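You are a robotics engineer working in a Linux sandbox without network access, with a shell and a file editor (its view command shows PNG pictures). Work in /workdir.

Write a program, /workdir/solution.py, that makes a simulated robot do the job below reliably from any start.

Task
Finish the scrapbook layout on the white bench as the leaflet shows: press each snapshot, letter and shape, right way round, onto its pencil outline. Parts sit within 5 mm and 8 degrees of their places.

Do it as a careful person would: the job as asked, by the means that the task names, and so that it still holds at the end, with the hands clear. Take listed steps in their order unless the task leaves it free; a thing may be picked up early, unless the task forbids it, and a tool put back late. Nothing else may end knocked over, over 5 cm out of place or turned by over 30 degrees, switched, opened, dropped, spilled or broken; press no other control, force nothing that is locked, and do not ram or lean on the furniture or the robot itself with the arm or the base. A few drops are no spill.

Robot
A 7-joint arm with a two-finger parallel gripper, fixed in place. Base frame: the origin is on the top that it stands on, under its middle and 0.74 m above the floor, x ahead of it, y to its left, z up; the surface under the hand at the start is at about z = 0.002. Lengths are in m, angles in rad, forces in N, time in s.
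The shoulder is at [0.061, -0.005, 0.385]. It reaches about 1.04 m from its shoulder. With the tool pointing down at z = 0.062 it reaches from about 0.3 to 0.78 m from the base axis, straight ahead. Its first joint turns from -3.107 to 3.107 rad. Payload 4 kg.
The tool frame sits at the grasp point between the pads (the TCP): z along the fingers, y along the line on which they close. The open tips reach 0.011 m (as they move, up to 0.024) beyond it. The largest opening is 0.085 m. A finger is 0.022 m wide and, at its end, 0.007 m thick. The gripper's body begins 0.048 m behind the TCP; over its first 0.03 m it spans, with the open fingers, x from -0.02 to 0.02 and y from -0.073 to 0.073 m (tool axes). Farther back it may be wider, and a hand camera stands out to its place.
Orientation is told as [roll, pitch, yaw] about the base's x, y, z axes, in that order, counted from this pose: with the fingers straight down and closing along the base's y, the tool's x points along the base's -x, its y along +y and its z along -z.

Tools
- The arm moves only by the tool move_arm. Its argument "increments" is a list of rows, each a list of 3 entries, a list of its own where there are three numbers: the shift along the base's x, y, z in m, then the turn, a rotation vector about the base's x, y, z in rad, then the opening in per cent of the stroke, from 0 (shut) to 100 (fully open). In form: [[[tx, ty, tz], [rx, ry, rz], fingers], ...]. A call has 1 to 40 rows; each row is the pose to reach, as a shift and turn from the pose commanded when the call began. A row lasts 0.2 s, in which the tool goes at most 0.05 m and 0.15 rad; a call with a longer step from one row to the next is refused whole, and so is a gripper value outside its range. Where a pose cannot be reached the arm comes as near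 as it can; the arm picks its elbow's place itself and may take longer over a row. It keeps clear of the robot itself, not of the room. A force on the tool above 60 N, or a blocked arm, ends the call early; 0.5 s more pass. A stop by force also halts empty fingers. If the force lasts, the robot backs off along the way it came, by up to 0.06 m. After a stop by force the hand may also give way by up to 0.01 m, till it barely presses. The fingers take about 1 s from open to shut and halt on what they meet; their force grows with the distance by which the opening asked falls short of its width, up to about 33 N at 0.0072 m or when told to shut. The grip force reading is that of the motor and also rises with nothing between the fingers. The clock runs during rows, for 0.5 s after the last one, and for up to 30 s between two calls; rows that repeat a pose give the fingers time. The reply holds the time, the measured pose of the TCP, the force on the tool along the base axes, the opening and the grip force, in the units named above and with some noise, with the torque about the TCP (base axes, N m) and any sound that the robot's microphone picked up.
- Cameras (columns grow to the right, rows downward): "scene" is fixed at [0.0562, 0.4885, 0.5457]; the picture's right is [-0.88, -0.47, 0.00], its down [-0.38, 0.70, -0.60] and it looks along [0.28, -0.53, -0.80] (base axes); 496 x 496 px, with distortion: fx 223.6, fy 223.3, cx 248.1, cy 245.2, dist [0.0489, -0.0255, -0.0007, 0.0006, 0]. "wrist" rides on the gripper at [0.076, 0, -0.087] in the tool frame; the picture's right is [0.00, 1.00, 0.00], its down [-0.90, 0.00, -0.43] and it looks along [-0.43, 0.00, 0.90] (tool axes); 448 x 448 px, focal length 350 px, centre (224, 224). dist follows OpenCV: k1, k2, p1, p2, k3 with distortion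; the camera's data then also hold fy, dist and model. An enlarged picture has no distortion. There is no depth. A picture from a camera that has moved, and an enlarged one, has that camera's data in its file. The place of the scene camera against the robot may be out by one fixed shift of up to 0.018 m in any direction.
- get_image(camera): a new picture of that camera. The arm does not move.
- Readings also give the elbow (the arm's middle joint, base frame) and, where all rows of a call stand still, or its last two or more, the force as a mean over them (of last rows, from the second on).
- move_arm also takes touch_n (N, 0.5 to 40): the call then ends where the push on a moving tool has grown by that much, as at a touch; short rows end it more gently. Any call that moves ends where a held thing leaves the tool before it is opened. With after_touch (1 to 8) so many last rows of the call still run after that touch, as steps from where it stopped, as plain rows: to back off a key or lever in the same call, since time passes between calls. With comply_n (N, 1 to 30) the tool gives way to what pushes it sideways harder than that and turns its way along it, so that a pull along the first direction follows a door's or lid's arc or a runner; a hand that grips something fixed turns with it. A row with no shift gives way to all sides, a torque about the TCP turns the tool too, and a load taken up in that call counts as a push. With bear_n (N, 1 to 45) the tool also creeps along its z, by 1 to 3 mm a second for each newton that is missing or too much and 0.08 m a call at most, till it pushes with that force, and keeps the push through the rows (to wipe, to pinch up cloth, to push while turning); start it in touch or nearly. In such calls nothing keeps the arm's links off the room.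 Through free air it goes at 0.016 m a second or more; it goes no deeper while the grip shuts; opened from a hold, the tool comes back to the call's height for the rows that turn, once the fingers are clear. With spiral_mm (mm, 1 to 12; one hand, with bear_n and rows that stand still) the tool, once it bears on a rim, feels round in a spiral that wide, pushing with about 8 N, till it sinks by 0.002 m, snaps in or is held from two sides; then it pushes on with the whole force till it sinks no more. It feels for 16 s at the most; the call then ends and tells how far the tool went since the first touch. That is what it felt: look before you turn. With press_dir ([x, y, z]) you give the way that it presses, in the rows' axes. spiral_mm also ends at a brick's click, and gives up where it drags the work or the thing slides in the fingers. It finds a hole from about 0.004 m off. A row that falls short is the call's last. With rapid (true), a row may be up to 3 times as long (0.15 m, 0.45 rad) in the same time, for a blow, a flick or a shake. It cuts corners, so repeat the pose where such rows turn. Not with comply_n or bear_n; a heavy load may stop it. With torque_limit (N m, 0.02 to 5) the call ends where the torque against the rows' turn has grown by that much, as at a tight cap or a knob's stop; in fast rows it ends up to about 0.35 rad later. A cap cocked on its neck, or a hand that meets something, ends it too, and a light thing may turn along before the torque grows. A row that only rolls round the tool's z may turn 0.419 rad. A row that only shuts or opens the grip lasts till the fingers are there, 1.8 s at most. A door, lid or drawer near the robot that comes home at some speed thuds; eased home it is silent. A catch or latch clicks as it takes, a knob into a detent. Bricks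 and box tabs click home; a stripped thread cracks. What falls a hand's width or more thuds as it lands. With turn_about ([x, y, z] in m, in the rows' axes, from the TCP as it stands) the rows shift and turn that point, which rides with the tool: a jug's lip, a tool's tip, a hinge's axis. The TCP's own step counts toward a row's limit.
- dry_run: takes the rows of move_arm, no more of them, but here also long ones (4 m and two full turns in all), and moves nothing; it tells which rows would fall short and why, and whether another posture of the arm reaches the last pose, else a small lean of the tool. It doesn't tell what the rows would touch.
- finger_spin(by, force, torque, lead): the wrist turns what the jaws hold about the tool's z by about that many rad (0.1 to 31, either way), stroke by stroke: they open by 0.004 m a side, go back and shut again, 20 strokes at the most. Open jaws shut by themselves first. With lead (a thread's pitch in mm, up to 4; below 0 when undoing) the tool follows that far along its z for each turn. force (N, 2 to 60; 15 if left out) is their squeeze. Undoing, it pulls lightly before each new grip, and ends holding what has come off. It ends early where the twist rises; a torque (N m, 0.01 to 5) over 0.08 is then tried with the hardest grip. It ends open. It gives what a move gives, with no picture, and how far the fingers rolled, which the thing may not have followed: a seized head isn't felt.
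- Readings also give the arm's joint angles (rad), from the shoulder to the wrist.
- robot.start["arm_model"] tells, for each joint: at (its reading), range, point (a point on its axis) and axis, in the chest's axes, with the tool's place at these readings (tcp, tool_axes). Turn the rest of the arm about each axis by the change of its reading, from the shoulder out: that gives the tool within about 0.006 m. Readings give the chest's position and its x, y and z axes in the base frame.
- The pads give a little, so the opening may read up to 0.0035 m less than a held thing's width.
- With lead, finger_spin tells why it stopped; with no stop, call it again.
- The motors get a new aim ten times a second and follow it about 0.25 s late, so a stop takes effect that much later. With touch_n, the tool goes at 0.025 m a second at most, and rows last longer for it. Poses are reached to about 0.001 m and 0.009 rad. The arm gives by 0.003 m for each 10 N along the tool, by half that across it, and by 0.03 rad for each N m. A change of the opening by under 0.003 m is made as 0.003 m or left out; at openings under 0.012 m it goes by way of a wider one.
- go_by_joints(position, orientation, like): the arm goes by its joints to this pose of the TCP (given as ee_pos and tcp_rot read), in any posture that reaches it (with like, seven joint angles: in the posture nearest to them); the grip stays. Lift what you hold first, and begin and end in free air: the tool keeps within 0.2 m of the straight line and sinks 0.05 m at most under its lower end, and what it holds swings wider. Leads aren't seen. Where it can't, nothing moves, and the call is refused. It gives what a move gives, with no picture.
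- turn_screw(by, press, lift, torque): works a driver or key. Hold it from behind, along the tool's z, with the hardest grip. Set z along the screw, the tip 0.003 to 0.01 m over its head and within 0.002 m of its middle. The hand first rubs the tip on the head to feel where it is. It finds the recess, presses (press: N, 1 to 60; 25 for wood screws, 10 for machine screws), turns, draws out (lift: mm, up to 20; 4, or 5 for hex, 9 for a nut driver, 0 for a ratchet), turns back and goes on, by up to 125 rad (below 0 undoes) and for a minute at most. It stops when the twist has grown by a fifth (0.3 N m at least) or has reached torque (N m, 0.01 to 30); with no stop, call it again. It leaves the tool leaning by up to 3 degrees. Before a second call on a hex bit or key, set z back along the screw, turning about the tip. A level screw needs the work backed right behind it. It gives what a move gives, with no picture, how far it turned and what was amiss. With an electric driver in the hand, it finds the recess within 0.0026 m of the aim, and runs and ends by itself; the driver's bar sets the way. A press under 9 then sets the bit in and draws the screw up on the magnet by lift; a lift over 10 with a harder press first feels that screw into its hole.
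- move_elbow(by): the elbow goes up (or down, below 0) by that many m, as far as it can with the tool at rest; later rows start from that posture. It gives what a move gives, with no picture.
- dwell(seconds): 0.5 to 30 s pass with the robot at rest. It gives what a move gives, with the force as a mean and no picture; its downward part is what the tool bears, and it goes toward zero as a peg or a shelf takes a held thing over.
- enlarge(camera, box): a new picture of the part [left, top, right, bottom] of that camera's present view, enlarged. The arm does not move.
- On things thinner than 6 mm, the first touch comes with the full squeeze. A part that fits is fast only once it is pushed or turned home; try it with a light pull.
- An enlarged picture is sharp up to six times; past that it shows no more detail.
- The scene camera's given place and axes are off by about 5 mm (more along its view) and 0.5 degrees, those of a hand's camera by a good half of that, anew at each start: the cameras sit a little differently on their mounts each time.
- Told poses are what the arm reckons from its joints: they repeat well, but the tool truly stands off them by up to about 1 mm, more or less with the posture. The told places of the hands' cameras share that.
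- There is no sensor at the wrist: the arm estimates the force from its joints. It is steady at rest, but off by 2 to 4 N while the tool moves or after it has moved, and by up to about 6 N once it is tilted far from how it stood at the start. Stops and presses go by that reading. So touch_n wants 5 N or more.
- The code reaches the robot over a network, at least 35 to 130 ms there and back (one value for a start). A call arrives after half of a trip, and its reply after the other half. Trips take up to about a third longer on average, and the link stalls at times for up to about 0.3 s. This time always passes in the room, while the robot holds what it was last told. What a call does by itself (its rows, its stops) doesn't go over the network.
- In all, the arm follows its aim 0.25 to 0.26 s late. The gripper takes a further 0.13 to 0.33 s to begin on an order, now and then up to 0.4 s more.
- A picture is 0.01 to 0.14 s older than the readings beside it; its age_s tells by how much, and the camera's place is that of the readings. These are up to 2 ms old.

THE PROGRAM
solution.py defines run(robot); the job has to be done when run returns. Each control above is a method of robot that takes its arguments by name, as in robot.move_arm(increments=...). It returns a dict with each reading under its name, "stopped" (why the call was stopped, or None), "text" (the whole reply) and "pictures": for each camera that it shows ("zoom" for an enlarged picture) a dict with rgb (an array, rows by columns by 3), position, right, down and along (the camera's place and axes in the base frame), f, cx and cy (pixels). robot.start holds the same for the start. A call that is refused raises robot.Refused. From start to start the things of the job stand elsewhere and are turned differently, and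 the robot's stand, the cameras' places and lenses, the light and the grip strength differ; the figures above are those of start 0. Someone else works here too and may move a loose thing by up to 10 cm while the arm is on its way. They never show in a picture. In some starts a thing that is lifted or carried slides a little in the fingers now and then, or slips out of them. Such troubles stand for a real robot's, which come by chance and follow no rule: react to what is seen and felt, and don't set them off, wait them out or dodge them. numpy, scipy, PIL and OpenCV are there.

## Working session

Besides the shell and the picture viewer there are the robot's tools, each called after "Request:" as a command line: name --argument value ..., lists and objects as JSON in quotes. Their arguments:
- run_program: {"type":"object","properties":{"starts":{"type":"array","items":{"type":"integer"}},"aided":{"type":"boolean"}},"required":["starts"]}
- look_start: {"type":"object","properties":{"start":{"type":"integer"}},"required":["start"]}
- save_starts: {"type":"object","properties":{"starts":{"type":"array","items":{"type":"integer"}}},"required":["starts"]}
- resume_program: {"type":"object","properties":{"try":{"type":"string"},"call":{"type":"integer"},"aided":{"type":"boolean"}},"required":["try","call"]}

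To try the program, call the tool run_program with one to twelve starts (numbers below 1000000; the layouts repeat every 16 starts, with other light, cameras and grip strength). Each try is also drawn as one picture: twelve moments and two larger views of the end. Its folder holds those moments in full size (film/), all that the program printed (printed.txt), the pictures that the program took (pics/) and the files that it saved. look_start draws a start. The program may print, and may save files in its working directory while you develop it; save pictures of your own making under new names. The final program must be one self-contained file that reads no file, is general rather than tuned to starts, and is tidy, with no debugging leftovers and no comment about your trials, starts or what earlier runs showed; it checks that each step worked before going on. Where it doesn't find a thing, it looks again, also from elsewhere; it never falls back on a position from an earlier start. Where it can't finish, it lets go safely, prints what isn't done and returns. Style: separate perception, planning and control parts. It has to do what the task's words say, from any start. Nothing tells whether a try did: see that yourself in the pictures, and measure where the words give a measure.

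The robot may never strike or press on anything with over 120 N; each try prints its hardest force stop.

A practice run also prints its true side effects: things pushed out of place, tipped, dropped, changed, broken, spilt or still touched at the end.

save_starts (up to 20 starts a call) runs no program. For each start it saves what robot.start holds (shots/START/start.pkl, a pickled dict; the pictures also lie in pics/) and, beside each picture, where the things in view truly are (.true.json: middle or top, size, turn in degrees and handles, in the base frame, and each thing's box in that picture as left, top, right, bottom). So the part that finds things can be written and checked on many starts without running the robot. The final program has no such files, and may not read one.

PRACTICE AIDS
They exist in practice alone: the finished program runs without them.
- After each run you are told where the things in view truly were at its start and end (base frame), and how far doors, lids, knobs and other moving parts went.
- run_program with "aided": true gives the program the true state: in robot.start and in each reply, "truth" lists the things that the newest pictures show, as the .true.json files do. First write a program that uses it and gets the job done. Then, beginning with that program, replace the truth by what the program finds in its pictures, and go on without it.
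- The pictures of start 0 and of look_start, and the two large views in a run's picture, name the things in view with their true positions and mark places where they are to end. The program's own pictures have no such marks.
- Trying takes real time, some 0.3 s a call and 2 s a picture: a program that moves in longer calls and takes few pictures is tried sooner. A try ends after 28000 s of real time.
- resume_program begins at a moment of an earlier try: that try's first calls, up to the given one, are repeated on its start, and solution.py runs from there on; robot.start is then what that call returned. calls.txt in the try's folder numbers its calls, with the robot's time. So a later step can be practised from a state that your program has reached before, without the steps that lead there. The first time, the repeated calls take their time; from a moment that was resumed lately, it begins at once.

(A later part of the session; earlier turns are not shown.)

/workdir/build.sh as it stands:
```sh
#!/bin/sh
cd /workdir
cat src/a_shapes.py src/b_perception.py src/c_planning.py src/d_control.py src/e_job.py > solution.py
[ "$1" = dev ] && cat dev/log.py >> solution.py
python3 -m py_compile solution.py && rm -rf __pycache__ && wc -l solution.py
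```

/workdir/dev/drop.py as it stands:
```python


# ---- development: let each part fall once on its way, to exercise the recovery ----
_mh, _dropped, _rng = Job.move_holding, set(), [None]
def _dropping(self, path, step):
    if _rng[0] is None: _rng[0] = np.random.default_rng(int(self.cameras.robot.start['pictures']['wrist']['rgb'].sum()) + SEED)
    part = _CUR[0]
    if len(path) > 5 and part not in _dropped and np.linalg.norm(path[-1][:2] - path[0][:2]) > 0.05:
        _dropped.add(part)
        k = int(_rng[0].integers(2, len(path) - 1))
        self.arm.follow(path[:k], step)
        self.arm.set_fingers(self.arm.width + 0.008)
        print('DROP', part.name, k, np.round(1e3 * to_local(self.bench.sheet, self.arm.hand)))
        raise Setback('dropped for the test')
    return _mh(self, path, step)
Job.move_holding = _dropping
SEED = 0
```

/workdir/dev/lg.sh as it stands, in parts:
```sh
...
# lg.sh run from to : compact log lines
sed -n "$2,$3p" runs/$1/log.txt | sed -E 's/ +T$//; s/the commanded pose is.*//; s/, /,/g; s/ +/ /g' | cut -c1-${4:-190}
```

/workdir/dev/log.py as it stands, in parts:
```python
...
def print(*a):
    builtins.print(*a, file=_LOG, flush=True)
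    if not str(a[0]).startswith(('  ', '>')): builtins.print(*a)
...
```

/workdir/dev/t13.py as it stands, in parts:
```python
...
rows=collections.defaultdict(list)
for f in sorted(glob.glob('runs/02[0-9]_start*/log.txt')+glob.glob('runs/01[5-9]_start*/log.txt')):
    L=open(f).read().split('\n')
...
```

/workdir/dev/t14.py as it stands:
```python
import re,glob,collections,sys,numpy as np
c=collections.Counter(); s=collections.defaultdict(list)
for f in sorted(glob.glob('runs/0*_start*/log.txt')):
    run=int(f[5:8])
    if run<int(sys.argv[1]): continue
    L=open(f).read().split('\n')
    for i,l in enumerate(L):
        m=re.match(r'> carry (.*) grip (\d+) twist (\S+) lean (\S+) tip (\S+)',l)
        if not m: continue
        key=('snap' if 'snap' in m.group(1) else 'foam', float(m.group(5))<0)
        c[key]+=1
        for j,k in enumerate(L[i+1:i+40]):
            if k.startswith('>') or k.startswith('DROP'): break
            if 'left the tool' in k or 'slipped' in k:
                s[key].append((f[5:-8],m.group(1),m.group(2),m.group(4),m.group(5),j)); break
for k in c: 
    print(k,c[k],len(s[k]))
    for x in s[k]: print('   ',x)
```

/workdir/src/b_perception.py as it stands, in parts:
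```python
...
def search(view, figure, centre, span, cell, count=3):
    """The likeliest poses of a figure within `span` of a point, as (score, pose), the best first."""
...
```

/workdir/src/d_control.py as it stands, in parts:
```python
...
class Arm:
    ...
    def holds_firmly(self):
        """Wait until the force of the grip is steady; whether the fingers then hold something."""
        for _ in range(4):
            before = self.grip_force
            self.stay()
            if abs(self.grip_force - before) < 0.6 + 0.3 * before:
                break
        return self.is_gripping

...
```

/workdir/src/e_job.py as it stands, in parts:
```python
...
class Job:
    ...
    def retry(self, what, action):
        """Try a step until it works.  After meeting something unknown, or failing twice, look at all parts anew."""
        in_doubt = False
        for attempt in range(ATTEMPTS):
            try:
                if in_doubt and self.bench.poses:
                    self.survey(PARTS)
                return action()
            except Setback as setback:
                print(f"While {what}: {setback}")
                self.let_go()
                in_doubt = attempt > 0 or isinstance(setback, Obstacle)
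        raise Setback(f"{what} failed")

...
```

```bash
cd /workdir && python3 dev/t14.py 27; for d in runs/027_*; do echo $d carries $(grep -c '^> carry' $d/log.txt) surveys $(grep -c '^> survey' $d/log.txt) pushes $(grep -c '^> push' $d/log.txt); done; sed -i "s#glob.glob('runs/02\[0-9\]_start\*/log.txt')+glob.glob('runs/01\[5-9\]_start\*/log.txt')#glob.glob('runs/02[7-9]_start*/log.txt')+glob.glob('runs/03*_start*/log.txt')#" dev/t13.py; python3 dev/t13.py | grep -E "jumps \[\(" | cut -c1-400;  for s in 23 25; do echo "=== $s"; n=$(grep -n "While laying" runs/027_start$s/log.txt | head -1 | cut -d: -f1); sed -n "$((n-32)),$((n-10))p" runs/027_start$s/log.txt | sed -E 's/ q \[[^]]*\] el [0-9.]+//' | grep -v sight6 | cut -c1-200; done
```

```text
('snap', False) 17 1
    ('027_start25', 'teal snapshot', '0', '0.0', '0.5', 1)
('snap', True) 2 0
('foam', False) 37 0
('foam', True) 20 1
    ('027_start23', 'letter F', '90', '-0.2', '-0.2', 0)
runs/027_start1 carries 12 surveys 5 pushes 0
runs/027_start15 carries 12 surveys 5 pushes 0
runs/027_start18 carries 13 surveys 5 pushes 0
runs/027_start23 carries 13 surveys 6 pushes 0
runs/027_start25 carries 13 surveys 6 pushes 0
runs/027_start7 carries 13 surveys 5 pushes 0
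letter O tip>0 7 jumps [('027_start18', '90', '0.0', '0.5', [0.0, -0.9, 0.0, 7.9])]
letter F tip<0 6 jumps [('027_start7', '90', '-0.2', '-0.2', [-0.9, -2.6, 0.0, -1.1])]
=== 23
    sight3 letter U [ 0.2505 -0.0369  0.0109  3.9346  0.      0.    ] like 0.95 share 0.84 dguess [-0.1 -0.2  0.   0.4] err [-0.5  0.1 -0.1  0.4] tilt 0
> lay letter F
> approach letter F 
  #330 t472.0 J0.02 [0.5876, 0.2486, 0.1591] [0.002, -0.201, -2.36] F [-0.3, 1.5, -0.5] w 0.0524 0.1   T
  #331 t473.3 J0.02 [0.5881, 0.2483, 0.0885] [0.002, -0.202, -2.361] F [1.1, 2.4, 0.7] w 0.0524 0.1   T
  #332 t474.3 n2 [0.588, 0.2495, 0.0899] [0.002, -0.201, -2.353] F [-0.4, 2.3, 1.4] w 0.0524 0.0   T
  #333 pic get_image
    sight3 letter F [0.5774 0.2373 0.0179 3.9249 0.     0.    ] like 0.96 share 0.73 dguess [ 1.   0.1  0.  -0.1] err [-0.6 -0.7 -0.1 -0.1] tilt 0
> grasp letter F grip 90 twist -6.28 lean -0.2 tip -0.2
  #335 t476.3 n4 [0.581, 0.2412, 0.0504] [0.002, -0.201, -2.353] F [-1.0, 1.6, 1.7] w 0.0524 0.1   T
  #336 t478.2 n6T [0.5811, 0.2411, 0.0355] [-0.003, -0.199, -2.356] F [1.7, 1.4, 0.9] w 0.0524 0.0   T
  #337 t479.5 n3 [0.5814, 0.241, 0.036] [-0.003, -0.197, -2.356] F [0.8, 1.2, 2.4] w 0.0348 13.0   T
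  #338 t480.5 n3 [0.5811, 0.241, 0.0357] [-0.003, -0.199, -2.356] F [2.7, 2.3, 0.3] w 0.0376 3.5 stopped in row 3: the held thing left the tool; the commanded pose is   T
  #339 t481.9 n3 [0.5812, 0.241, 0.0356] [-0.003, -0.199, -2.356] F [2.5, 2.3, 0.2] w 0.0376 2.6 stopped in row 3: the held thing left the tool; the commanded pose is   T
> carry letter F grip 90 twist -6.28 lean -0.2 tip -0.2 
  #340 t483.3 n3 [0.5812, 0.241, 0.0535] [-0.003, -0.199, -2.356] F [1.0, 0.6, 1.5] w 0.0448 0.1 stopped in row 3: the held thing left the tool; the commanded pose is   T
  #341 t484.5 n3 [0.5813, 0.241, 0.0536] [-0.003, -0.199, -2.356] F [1.2, 0.6, 1.3] w 0.0352 0.2   T
  #342 t485.9 n4 [0.5809, 0.2409, 0.0788] [-0.003, -0.199, -2.356] F [1.7, 1.8, -1.5] w 0.0352 0.0   T
  #343 t487.1 n3 [0.581, 0.2409, 0.0787] [-0.003, -0.199, -2.356] F [1.6, 1.7, -1.4] w 0.0 27.4   T
  #344 t488.3 n3 [0.5812, 0.241, 0.0788] [0.004, -0.204, -2.358] F [0.6, 1.2, 0.7] w 0.0424 0.0   T
> survey  
  #345 t490.8 J0.01 [0.5536, 0.2156, 0.288] [0.004, 0.301, -2.398] F [-0.2, -0.5, 2.0] w 0.0424 0.1   T
  #346 t492.6 n2 [0.5543, 0.2159, 0.2881] [-0.005, 0.299, -2.402] F [-0.7, -1.6, 1.5] w 0.0852 0.1   T
=== 25
  #118 pic get_image
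    sight3 pink snapshot [0.3101 0.0201 0.0101 4.7129 0.     0.    ] like 0.85 share 0.98 dguess [ 0.3  0.   0.  -0.1] err [0.1 0.1 0.1 0. ] tilt 0
> lay teal snapshot
> approach teal snapshot 
  #119 t203.6 J0.01 [0.3901, -0.2621, 0.0866] [0.0, 0.0, -3.136] F [2.1, -0.3, -0.2] w 0.068 0.0   T
  #120 t204.7 n2 [0.3901, -0.2624, 0.0866] [0.001, 0.0, 3.138] F [2.0, 0.5, 0.3] w 0.068 0.0   T
  #121 pic get_image
    sight3 teal snapshot [ 0.3901 -0.2621  0.0171  4.7149  0.      0.    ] like 0.83 share 0.89 dguess [ 0.  -0.1  0.   0.1] err [ 0.1 -0.1  0.1  0.1] tilt 0
> grasp teal snapshot grip 0 twist -7.85 lean 0.0 tip 0.5
  #123 t206.7 n3 [0.3896, -0.262, 0.0466] [0.001, 0.0, 3.138] F [0.5, -0.4, 0.5] w 0.068 0.1   T
  #124 t208.3 n5T [0.3901, -0.2621, 0.0312] [0.001, 0.0, 3.138] F [2.0, -0.6, 2.7] w 0.068 0.1   T
  #125 t210.2 n3 [0.3901, -0.262, 0.032] [0.0, 0.0, -3.136] F [2.3, -2.5, 4.5] w 0.056 18.0   T
  #126 t211.4 n3 [0.3901, -0.262, 0.032] [0.0, 0.0, -3.136] F [2.3, -2.5, 4.5] w 0.056 18.0   T
> carry teal snapshot grip 0 twist -7.85 lean 0.0 tip 0.5 
  #127 t212.7 n3 [0.3902, -0.2623, 0.0503] [0.0, 0.0, -3.136] F [2.7, -1.1, 1.9] w 0.056 18.1   T
  #128 t214.4 n17 [0.3645, -0.141, 0.0512] [0.006, 0.0, -3.14] F [2.3, -0.4, 0.2] w 0.0528 0.4 stopped in row 6: the held thing left the tool; the commanded pose is   T
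  #129 t215.7 n3 [0.3645, -0.141, 0.0512] [0.006, 0.0, -3.14] F [1.3, -1.0, 1.2] w 0.0528 0.1   T
  #130 t217.1 n4 [0.3644, -0.1408, 0.0771] [-0.004, 0.003, -3.14] F [2.6, 0.0, 1.0] w 0.0528 0.1   T
  #131 t218.9 n3 [0.3647, -0.1408, 0.0772] [-0.004, 0.003, -3.14] F [2.6, -0.1, 1.1] w 0.0 22.5   T
  #132 t220.1 n3 [0.3647, -0.1408, 0.0772] [-0.004, 0.003, -3.14] F [2.6, 0.0, 1.1] w 0.0428 0.2   T
> survey  
  #133 t222.9 J0.00 [0.3277, -0.1392, 0.2886] [0.0, 0.298, 3.087] F [1.7, 0.5, -1.4] w 0.0428 0.1   T
  #134 t224.4 n2 [0.3271, -0.1379, 0.2882] [0.002, 0.304, 3.079] F [0.8, -0.2, -1.3] w 0.0848 0.2   T
```

```bash
cd /workdir && python3 - <<'E'
import re,glob,collections
C=collections.Counter()
for f in sorted(glob.glob('runs/0[12]*_start*/log.txt')):
    if int(f[5:8])<16: continue
    L=open(f).read().split('\n')
    for i,l in enumerate(L):
        m=re.match(r'> grasp (.*) grip (\d+) twist (\S+) lean (\S+) tip (\S+)',l)
        if not m or 'snap' in l: continue
        seq=[];j=i+1
        while j<len(L) and not L[j].startswith('>'):
            mm=re.search(r' w (\S+) (\S+) q',L[j])
            if mm: seq.append((round(float(mm.group(1))*1e3,1),float(mm.group(2)))+(('S',) if 'left the tool' in L[j] else ()))
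            j+=1
        out='nocarry'
        if j<len(L) and L[j].startswith('> carry'):
            out='ok'
            for n,k in enumerate(L[j+1:j+30]):
                if k.startswith(('>','DROP')): break
                if 'left the tool' in k: out=f'lost{n}';break
                mm=re.search(r' w (\S+) (\S+) q',k)
                if n<2 and mm and float(mm.group(2))<0.7: out=f'empty{n}';break
        odd=any(s[1]>9 or len(s)>2 for s in seq)
        C[odd,out]+=1
        if odd: print(f[5:-8],m.group(1),m.group(4),m.group(5),seq[2:],out)
print(C)
E
```

```text
016_start1 letter P 0.0 -2.2 [(39.9, 17.4), (40.5, 18.0), (52.5, 0.2), (37.2, 5.8), (37.2, 6.4)] ok
016_start1 letter U 0.4 -2.1 [(35.7, 0.8), (36.3, 3.8, 'S'), (36.3, 3.1)] ok
016_start2 letter P 0.0 -2.1 [(40.3, 20.0), (40.3, 19.7), (52.4, 0.0), (36.1, 3.4), (36.9, 4.3)] ok
016_start2 flower 0.0 -2.0 [(36.1, 3.5, 'S'), (35.7, 2.4)] ok
016_start2 heart 0.0 -2.1 [(40.3, 3.7, 'S'), (40.3, 2.8)] ok
016_start4 letter P 0.0 -2.1 [(35.2, 7.3), (36.7, 4.3, 'S'), (36.7, 3.5)] ok
016_start4 letter N 0.7 -2.1 [(36.7, 3.5), (36.3, 2.8, 'S')] ok
016_start4 flower 0.0 -2.2 [(42.9, 1.4, 'S'), (36.3, 2.2, 'S')] ok
016_start4 heart 0.0 -2.1 [(38.1, 0.0), (42.5, 3.8, 'S'), (40.0, 3.1)] ok
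016_start5 letter C 0.0 -2.1 [(36.4, 2.9, 'S'), (36.4, 3.3)] ok
016_start7 letter R 0.0 -2.5 [(30.8, 19.8), (36.4, 2.9, 'S'), (36.4, 2.8)] ok
016_start9 heart 0.0 -2.0 [(40.8, 3.6, 'S'), (40.8, 3.5)] ok
019_start0 letter O 0.0 -2.2 [(33.5, 20.0), (36.5, 2.9, 'S'), (36.5, 2.9)] ok
020_start6 letter R 0.1 0.2 [(44.8, 0.1), (35.6, 6.3, 'S'), (35.6, 5.2)] ok
020_start6 letter C 0.0 0.4 [(40.4, 1.1, 'S'), (37.2, 1.8, 'S')] empty0
020_start6 letter C 0.1 0.4 [(42.4, 1.4, 'S'), (36.4, 3.7), (36.4, 4.1)] ok
020_start6 letter N 0.7 -2.4 [(39.6, 5.2, 'S'), (36.4, 4.6)] ok
020_start6 letter F 0.5 0.4 [(37.2, 6.0, 'S'), (36.4, 4.4)] ok
020_start6 flower 0.0 -2.1 [(36.4, 3.3), (44.4, 0.1, 'S'), (36.0, 1.7), (36.0, 2.5)] ok
020_start6 heart 0.1 0.4 [(39.6, 1.1), (39.6, 6.2, 'S'), (42.8, 1.0, 'S'), (40.0, 3.5), (40.0, 3.8)] ok
022_start11 letter P 0.0 -2.1 [(40.0, 12.0), (40.3, 11.8), (52.9, 0.0), (36.4, 3.6), (36.4, 4.4)] ok
022_start13 letter R 0.0 -2.1 [(40.5, 21.1), (40.5, 21.2), (52.4, 0.2), (36.5, 3.7), (36.5, 3.4)] ok
022_start13 letter U 0.5 -2.2 [(36.5, 4.1, 'S'), (36.5, 3.6)] ok
022_start14 letter C 0.1 0.4 [(52.1, 0.0), (52.1, 0.1), (52.1, 0.0), (0.0, 17.9), (42.9, 0.0)] nocarry
022_start14 letter N -0.1 0.4 [(28.4, 15.0), (29.0, 4.7), (29.0, 4.6)] ok
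023_start0 letter F 0.4 -2.3 [(34.8, 9.2), (37.3, 0.1, 'S'), (39.7, 7.4), (36.5, 3.8), (36.5, 4.4)] ok
023_start12 letter P 0.0 -2.1 [(40.5, 12.8), (40.5, 12.5), (52.8, 0.2), (36.1, 0.3), (36.1, 0.9)] empty0
023_start15 letter O 0.0 -2.1 [(37.6, 6.2, 'S'), (37.2, 2.2, 'S'), (38.4, 5.9, 'S'), (35.2, 5.2)] ok
023_start15 letter R 0.0 -2.0 [(40.4, 20.1), (40.4, 19.8), (52.4, 0.1), (37.9, 2.2, 'S'), (36.4, 3.8), (36.4, 3.7)] ok
023_start15 letter F 0.4 -2.3 [(44.9, 0.6, 'S'), (36.4, 4.1), (36.4, 3.7)] ok
023_start15 flower 0.0 -2.2 [(36.0, 3.3, 'S'), (36.0, 2.8)] ok
023_start5 letter C 0.0 -2.2 [(39.6, 7.6, 'S'), (36.4, 2.9), (36.4, 3.5)] ok
023_start5 letter U 0.5 -2.2 [(34.8, 0.2), (38.0, 7.3, 'S'), (37.6, 8.3, 'S')] ok
023_start8 letter P 0.0 -2.0 [(40.5, 20.7), (40.5, 20.0), (52.4, 0.0), (35.5, 0.4), (35.5, 0.1), (52.4, 0.0), (34.3, 9.0), (34.3, 8.4)] ok
023_start8 flower 0.0 -2.1 [(36.0, 2.5, 'S'), (36.0, 2.9)] ok
023_start8 heart 0.0 -2.1 [(40.8, 3.4), (47.9, 0.9, 'S'), (39.9, 4.1), (39.9, 3.5)] ok
024_start10 letter O 0.0 -2.2 [(38.9, 9.9, 'S'), (36.0, 3.3), (36.0, 3.1)] ok
024_start10 letter R 0.0 1.0 [(25.2, 25.5), (31.7, 11.7, 'S'), (28.8, 6.3), (28.8, 6.5)] ok
024_start9 letter P 0.0 -2.1 [(36.7, 4.1), (44.9, 0.0, 'S'), (36.4, 4.2), (36.4, 4.1)] ok
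024_start9 letter O 0.0 -2.2 [(35.2, 0.1), (38.1, 6.7, 'S'), (36.7, 3.2), (36.7, 2.6)] ok
024_start9 letter O 0.8 0.4 [(45.2, 0.2), (38.1, 6.4, 'S'), (36.4, 3.2), (36.4, 3.0)] ok
025_start18 letter P 0.0 -2.1 [(40.5, 12.4), (40.5, 12.0), (52.7, 0.1), (37.2, 5.2), (37.2, 5.4)] ok
025_start22 letter P 0.0 -2.0 [(39.5, 24.8), (40.3, 27.1), (52.5, 0.1), (36.9, 5.7, 'S'), (36.9, 5.9, 'S')] ok
025_start22 letter N 0.6 -2.1 [(36.4, 4.0, 'S'), (36.4, 3.9)] ok
025_start22 flower 0.0 -2.3 [(35.9, 3.0, 'S'), (35.9, 2.9)] ok
025_start23 letter F -0.2 -2.0 [(38.0, 2.1, 'S'), (36.0, 4.8), (36.0, 4.9)] ok
025_start23 heart 0.0 -2.0 [(40.8, 4.2, 'S'), (40.8, 6.0, 'S')] ok
025_start25 letter P 0.0 -2.0 [(40.4, 13.4), (40.4, 16.3), (52.4, 0.1), (36.4, 1.1), (36.8, 4.0), (36.8, 3.7)] ok
025_start25 letter O 0.0 -2.1 [(35.6, 15.2), (36.0, 3.1, 'S'), (36.4, 3.6)] ok
026_start0 flower 0.0 -0.0 [(35.9, 3.2, 'S'), (35.9, 2.8)] ok
026_start15 letter N 0.7 0.5 [(35.2, 11.6), (37.6, 2.5, 'S'), (43.2, 1.2, 'S')] empty0
026_start15 letter N 0.6 0.4 [(31.9, 17.6), (38.4, 1.6, 'S'), (34.8, 10.3), (37.6, 5.4, 'S'), (35.5, 4.8)] ok
026_start17 letter C 0.0 0.1 [(36.3, 3.3, 'S'), (36.3, 3.2)] ok
026_start18 heart 0.0 -0.8 [(39.3, 1.3), (41.5, 7.2, 'S'), (40.5, 3.2), (40.5, 2.8)] ok
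026_start23 letter P 0.0 0.3 [(40.8, 1.3, 'S'), (36.0, 4.8), (36.4, 4.7)] ok
026_start23 letter O 0.0 0.4 [(35.2, 6.8), (35.6, 5.3, 'S')] ok
027_start1 letter R 0.0 0.5 [(36.3, 4.0, 'S'), (36.3, 3.4)] ok
027_start1 letter C 0.0 0.5 [(34.8, 0.0), (36.0, 3.5, 'S'), (36.0, 4.0)] ok
027_start15 letter C 0.0 0.5 [(36.7, 7.9, 'S'), (35.5, 4.3), (35.5, 4.1)] ok
027_start15 flower 0.0 0.5 [(37.6, 1.4, 'S'), (35.2, 3.4), (35.2, 3.4)] ok
027_start23 letter R 0.0 0.5 [(34.4, 16.7), (36.8, 5.3, 'S'), (36.0, 4.5)] ok
027_start23 letter U 0.3 -0.5 [(43.6, 0.9, 'S'), (35.6, 4.7), (35.6, 4.7)] ok
027_start23 letter F -0.2 -0.2 [(34.8, 13.0), (37.6, 3.5, 'S'), (37.6, 2.6, 'S')] lost0
027_start25 letter C 0.0 0.5 [(37.6, 5.8, 'S'), (36.8, 3.2), (36.8, 2.7)] ok
027_start7 letter C 0.0 0.5 [(36.4, 3.7, 'S'), (36.4, 3.0)] ok
027_start7 letter F -0.2 -0.2 [(38.9, 8.4, 'S'), (36.4, 10.9, 'S'), (52.1, 0.1), (36.4, 10.8, 'S'), (43.1, 1.0, 'S'), (36.4, 4.9), (36.4, 3.8)] ok
Counter({(False, 'ok'): 409, (True, 'ok'): 61, (False, 'lost1'): 13, (False, 'lost0'): 4, (True, 'empty0'): 3, (False, 'lost4'): 2, (True, 'nocarry'): 1, (False, 'empty0'): 1, (True, 'lost0'): 1})
```

```bash
cd /workdir && python3 - <<'E'
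def sub(f,a,b):
    s=open(f).read(); assert s.count(a)==1,(f,a); open(f,'w').write(s.replace(a,b))
sub('src/d_control.py','''            if abs(self.grip_force - before) < 0.6 + 0.3 * before:
''','''            if abs(self.grip_force - before) < 0.6 + 0.3 * before and not self.reading["stopped"]:
''')
E
cp -r src old/src_028; ./build.sh dev && cat dev/drop.py >> solution.py
```

```text
1663 solution.py
```

Request:
run_program --starts '[9,3,12,14]' --aided true

```text
start 9: the program ran to its end; ended at 1289 s after 916 calls; force stops 0; side effects: none; picture: runs/028_start9/film.png
truly, at the start (base frame, m): foam sticker c middle [0.318, 0.311, 0.014], turned -90.0 degrees; foam sticker r middle [0.396, 0.377, 0.014], turned -90.0 degrees; foam sticker o middle [0.24, 0.245, 0.014], turned -90.0 degrees; foam sticker p middle [0.318, 0.377, 0.014], turned -90.0 degrees; foam sticker f middle [0.24, 0.377, 0.014], turned -90.0 degrees; foam sticker u middle [0.396, 0.311, 0.014], turned -90.0 degrees; foam sticker n middle [0.318, 0.245, 0.014], turned -90.0 degrees; teal framed snapshot middle [0.39, -0.262, 0.014], turned -90.0 degrees; pink framed snapshot middle [0.27, -0.215, 0.014], turned -90.0 degrees; green framed snapshot middle [0.27, -0.31, 0.014], turned -90.0 degrees; red foam heart middle [0.237, 0.311, 0.014], turned -90.0 degrees; blue foam flower middle [0.396, 0.245, 0.015], turned -90.0 degrees; pencil marked layout sheet middle [0.31, 0.02, 0.004], turned -90.0 degrees
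truly, at the end (base frame, m): foam sticker c middle [0.418, 0.131, 0.008], turned -89.0 degrees; foam sticker r middle [0.416, 0.086, 0.008], turned -91.0 degrees; foam sticker o middle [0.416, 0.047, 0.008], turned -90.0 degrees; foam sticker p middle [0.416, 0.007, 0.008], turned -91.0 degrees; foam sticker f middle [0.205, -0.008, 0.008], turned -90.0 degrees; foam sticker u middle [0.205, -0.049, 0.008], turned -91.0 degrees; foam sticker n middle [0.204, -0.089, 0.008], turned -90.0 degrees; teal framed snapshot middle [0.31, 0.108, 0.007], turned -90.0 degrees; pink framed snapshot middle [0.31, 0.02, 0.007], turned -90.0 degrees; green framed snapshot middle [0.31, -0.068, 0.007], turned -90.0 degrees; red foam heart middle [0.414, -0.079, 0.007], turned -90.0 degrees; blue foam flower middle [0.203, 0.109, 0.008], turned -89.0 degrees; pencil marked layout sheet middle [0.31, 0.02, 0.004], turned -90.0 degrees; scrapbook layout leaflet middle [0.587, 0.04, 0.133], turned -89.0 degrees
DROP green snapshot 10 [258. -28.]
While laying the green snapshot: dropped for the test
DROP pink snapshot 8 [181. -29.]
While laying the pink snapshot: dropped for the test
DROP teal snapshot 21 [36. 27.]
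While laying the teal snapshot: dropped for the test
DROP letter P 4 [-326.   18.]
While laying the letter P: dropped for the test
DROP letter O 6 [-192.  -41.]
While laying the letter O: dropped for the test
DROP letter R 7 [-304.   90.]
While laying the letter R: dropped for the test
DROP letter C 27 [-132.   94.]
While laying the letter C: dropped for the test
DROP letter N 3 [-197.   16.]
While laying the letter N: dropped for the test
DROP letter U 2 [-274.   81.]
While laying the letter U: dropped for the test
DROP letter F 11 [-239.  -83.]
While laying the letter F: dropped for the test
DROP flower 23 [-126.  -54.]
While laying the flower: dropped for the test
DROP heart 2 [-277.  -60.]
While laying the heart: dropped for the test
All parts are pressed onto their outlines.
real 1296 cpu 100 calls 916

start 3: the program ran to its end; ended at 1342 s after 928 calls; force stops 0; side effects: none; picture: runs/028_start3/film.png
truly, at the start (base frame, m): foam sticker c middle [0.586, 0.136, 0.014], turned -135.0 degrees; foam sticker r middle [0.688, 0.128, 0.014], turned -135.0 degrees; foam sticker o middle [0.484, 0.145, 0.014], turned -135.0 degrees; foam sticker p middle [0.633, 0.183, 0.014], turned -135.0 degrees; foam sticker f middle [0.578, 0.238, 0.014], turned -135.0 degrees; foam sticker u middle [0.641, 0.081, 0.014], turned -135.0 degrees; foam sticker n middle [0.54, 0.09, 0.014], turned -135.0 degrees; teal framed snapshot middle [0.232, -0.32, 0.014], turned -135.0 degrees; pink framed snapshot middle [0.18, -0.202, 0.014], turned -135.0 degrees; green framed snapshot middle [0.113, -0.269, 0.014], turned -135.0 degrees; red foam heart middle [0.529, 0.194, 0.014], turned -135.0 degrees; blue foam flower middle [0.595, 0.035,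 0.015], turned -135.0 degrees; scrapbook layout leaflet middle [0.63, -0.187, 0.133], turned -134.0 degrees; pencil marked layout sheet middle [0.375, -0.064, 0.004], turned -135.0 degrees
truly, at the end (base frame, m): foam sticker c middle [0.526, -0.064, 0.008], turned -135.0 degrees; foam sticker r middle [0.498, -0.092, 0.008], turned -135.0 degrees; foam sticker o middle [0.469, -0.12, 0.008], turned -135.0 degrees; foam sticker p middle [0.444, -0.147, 0.008], turned -135.0 degrees; foam sticker f middle [0.281, -0.008, 0.008], turned -135.0 degrees; foam sticker u middle [0.252, -0.037, 0.008], turned -135.0 degrees; foam sticker n middle [0.223, -0.065, 0.008], turned -135.0 degrees; teal framed snapshot middle [0.437, -0.002, 0.007], turned -135.0 degrees; pink framed snapshot middle [0.375, -0.064, 0.007], turned -135.0 degrees; green framed snapshot middle [0.313, -0.126, 0.007], turned -135.0 degrees; red foam heart middle [0.378, -0.208, 0.007], turned -135.0 degrees; blue foam flower middle [0.364, 0.074, 0.008], turned -135.0 degrees; pencil marked layout sheet middle [0.375, -0.064, 0.004], turned -135.0 degrees; scrapbook layout leaflet middle [0.63, -0.187, 0.133], turned -134.0 degrees
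DROP green snapshot 27 [121.   3.]
While laying the green snapshot: dropped for the test
DROP pink snapshot 8 [181. -29.]
While laying the pink snapshot: dropped for the test
DROP teal snapshot 27 [-39.  11.]
While laying the teal snapshot: dropped for the test
DROP letter P 16 [-178.   57.]
While laying the letter P: dropped for the test
DROP letter O 15 [-133.   13.]
While laying the letter O: dropped for the test
DROP letter R 20 [-179.   99.]
While laying the letter R: dropped for the test
DROP letter C 26 [-138.   90.]
While laying the letter C: dropped for the test
DROP letter N 14 [-83. -42.]
While laying the letter N: dropped for the test
DROP letter U 12 [-161.   14.]
While laying the letter U: dropped for the test
DROP letter F 2 [-350.  -72.]
While laying the letter F: dropped for the test
DROP flower 27 [-108.  -81.]
While laying the flower: dropped for the test
DROP heart 27 [48. 88.]
While laying the heart: dropped for the test
All parts are pressed onto their outlines.
real 1317 cpu 108 calls 928

start 12: the program ran to its end; ended at 1633 s after 1157 calls; force stops 0; side effects: none; picture: runs/028_start12/film.png
truly, at the start (base frame, m): foam sticker c middle [0.318, 0.461, 0.014], turned -90.0 degrees; foam sticker r middle [0.396, 0.527, 0.014], turned -90.0 degrees; foam sticker o middle [0.24, 0.395, 0.014], turned -90.0 degrees; foam sticker p middle [0.318, 0.527, 0.014], turned -90.0 degrees; foam sticker f middle [0.24, 0.527, 0.014], turned -90.0 degrees; foam sticker u middle [0.396, 0.461, 0.014], turned -90.0 degrees; foam sticker n middle [0.318, 0.395, 0.014], turned -90.0 degrees; teal framed snapshot middle [0.39, -0.112, 0.014], turned -90.0 degrees; pink framed snapshot middle [0.27, -0.065, 0.014], turned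 -90.0 degrees; green framed snapshot middle [0.27, -0.16, 0.014], turned -90.0 degrees; red foam heart middle [0.237, 0.461, 0.014], turned -90.0 degrees; blue foam flower middle [0.396, 0.395, 0.015], turned -90.0 degrees; pencil marked layout sheet middle [0.31, 0.17, 0.004], turned -90.0 degrees; scrapbook layout leaflet middle [0.579, 0.17, 0.133], turned -90.0 degrees
truly, at the end (base frame, m): foam sticker c middle [0.415, 0.276, 0.008], turned -90.0 degrees; foam sticker r middle [0.416, 0.24, 0.008], turned -91.0 degrees; foam sticker o middle [0.416, 0.197, 0.008], turned -91.0 degrees; foam sticker p middle [0.416, 0.16, 0.008], turned -90.0 degrees; foam sticker f middle [0.204, 0.142, 0.008], turned -90.0 degrees; foam sticker u middle [0.203, 0.103, 0.008], turned -90.0 degrees; foam sticker n middle [0.203, 0.063, 0.008], turned -90.0 degrees; teal framed snapshot middle [0.309, 0.258, 0.007], turned -90.0 degrees; pink framed snapshot middle [0.309, 0.17, 0.007], turned -90.0 degrees; green framed snapshot middle [0.31, 0.083, 0.007], turned -90.0 degrees; red foam heart middle [0.415, 0.07, 0.007], turned -90.0 degrees; blue foam flower middle [0.204, 0.261, 0.008], turned -90.0 degrees; pencil marked layout sheet middle [0.31, 0.17, 0.004], turned -90.0 degrees; scrapbook layout leaflet middle [0.579, 0.17, 0.133], turned -90.0 degrees
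DROP green snapshot 27 [123.  11.]
While laying the green snapshot: dropped for the test
DROP pink snapshot 3 [219. -35.]
While laying the pink snapshot: dropped for the test
DROP teal snapshot 16 [97. 40.]
While laying the teal snapshot: dropped for the test
DROP letter P 25 [-67.  87.]
While laying the letter P: dropped for the test
DROP letter O 23 [-81.  60.]
While laying the letter O: dropped for the test
While laying the letter O: it slipped out of the fingers
While laying the letter O: the fingers met something beside it
DROP letter R 6 [-313.   89.]
While laying the letter R: dropped for the test
DROP letter C 12 [-224.   44.]
While laying the letter C: dropped for the test
DROP letter N 16 [-62. -49.]
While laying the letter N: dropped for the test
DROP letter U 21 [-54. -42.]
While laying the letter U: dropped for the test
DROP letter F 4 [-324.  -74.]
While laying the letter F: dropped for the test
DROP flower 4 [-212.   67.]
While laying the flower: dropped for the test
DROP heart 13 [-135.    5.]
While laying the heart: dropped for the test
All parts are pressed onto their outlines.
real 1677 cpu 157 calls 1157

start 14: the program ran to its end; ended at 1258 s after 917 calls; force stops 0; side effects: none; picture: runs/028_start14/film.png
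truly, at the start (base frame, m): foam sticker c middle [0.318, 0.411, 0.014], turned -90.0 degrees; foam sticker r middle [0.396, 0.477, 0.014], turned -90.0 degrees; foam sticker o middle [0.24, 0.345, 0.014], turned -90.0 degrees; foam sticker p middle [0.318, 0.477, 0.014], turned -90.0 degrees; foam sticker f middle [0.24, 0.477, 0.014], turned -90.0 degrees; foam sticker u middle [0.396, 0.411, 0.014], turned -90.0 degrees; foam sticker n middle [0.318, 0.345, 0.014], turned -90.0 degrees; teal framed snapshot middle [0.39, -0.162, 0.014], turned -90.0 degrees; pink framed snapshot middle [0.27, -0.115, 0.014], turned -90.0 degrees; green framed snapshot middle [0.27, -0.21, 0.014], turned -90.0 degrees; red foam heart middle [0.237, 0.411, 0.014], turned -90.0 degrees; blue foam flower middle [0.396, 0.345, 0.015], turned -90.0 degrees; scrapbook layout leaflet middle [0.579, 0.12, 0.133], turned -90.0 degrees; pencil marked layout sheet middle [0.31, 0.12, 0.004], turned -90.0 degrees
truly, at the end (base frame, m): foam sticker c middle [0.416, 0.228, 0.008], turned -90.0 degrees; foam sticker r middle [0.417, 0.189, 0.008], turned -91.0 degrees; foam sticker o middle [0.418, 0.147, 0.008], turned -90.0 degrees; foam sticker p middle [0.417, 0.109, 0.008], turned -91.0 degrees; foam sticker f middle [0.203, 0.092, 0.008], turned -90.0 degrees; foam sticker u middle [0.203, 0.051, 0.008], turned -90.0 degrees; foam sticker n middle [0.203, 0.011, 0.008], turned -90.0 degrees; teal framed snapshot middle [0.309, 0.207, 0.007], turned -90.0 degrees; pink framed snapshot middle [0.309, 0.117, 0.007], turned -90.0 degrees; green framed snapshot middle [0.31, 0.032, 0.007], turned -90.0 degrees; red foam heart middle [0.414, 0.02, 0.007], turned -90.0 degrees; blue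 foam flower middle [0.202, 0.209, 0.008], turned -90.0 degrees; pencil marked layout sheet middle [0.31, 0.12, 0.004], turned -90.0 degrees; scrapbook layout leaflet middle [0.579, 0.12, 0.133], turned -90.0 degrees
DROP green snapshot 11 [255. -10.]
While laying the green snapshot: dropped for the test
DROP pink snapshot 19 [ 94. -14.]
While laying the pink snapshot: dropped for the test
DROP teal snapshot 15 [109.  43.]
While laying the teal snapshot: dropped for the test
DROP letter P 7 [-288.   27.]
While laying the letter P: dropped for the test
DROP letter O 7 [-186.  -35.]
While laying the letter O: dropped for the test
DROP letter R 12 [-255.   93.]
While laying the letter R: dropped for the test
DROP letter C 29 [-120.  100.]
While laying the letter C: dropped for the test
DROP letter N 19 [-30. -61.]
While laying the letter N: dropped for the test
DROP letter U 14 [-139.    3.]
While laying the letter U: dropped for the test
DROP letter F 3 [-338.  -72.]
While laying the letter F: dropped for the test
DROP flower 6 [-203.   54.]
While laying the flower: dropped for the test
DROP heart 26 [34. 82.]
While laying the heart: dropped for the test
All parts are pressed onto their outlines.
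real 1320 cpu 111 calls 917
```

```bash
cd /workdir && python3 - <<'E'
def sub(f,a,b):
    s=open(f).read(); assert s.count(a)==1,(f,a); open(f,'w').write(s.replace(a,b))
sub('src/e_job.py','''    except Setback as setback:
        print(f"Giving up: {setback}")
''','''    except (Setback, robot.Refused) as trouble:
        print(f"Giving up: {trouble}")
''')
E
./build.sh; cp -r src old/src_029; awk 'length > 120 {print FILENAME": "FNR": "length}' solution.py; grep -n -i -E "truth|open\(|pickle|imwrite|debug|trial|start [0-9]|TODO" solution.py; tail -14 solution.py; md5sum solution.py
```

```text
1588 solution.py
                    self.step_back(part)
                return
        raise Setback("the fingertips do not bear on it")


def run(robot):
    job = Job(robot)
    try:
        job.run()
    except (Setback, robot.Refused) as trouble:
        print(f"Giving up: {trouble}")
    job.withdraw()
    left = ", ".join(part.name for part in job.unfinished(PARTS))
    print(f"Not done: {left}" if left else "All parts are pressed onto their outlines.")
30a4248e2f9648d2df92552f336789db  solution.py
```

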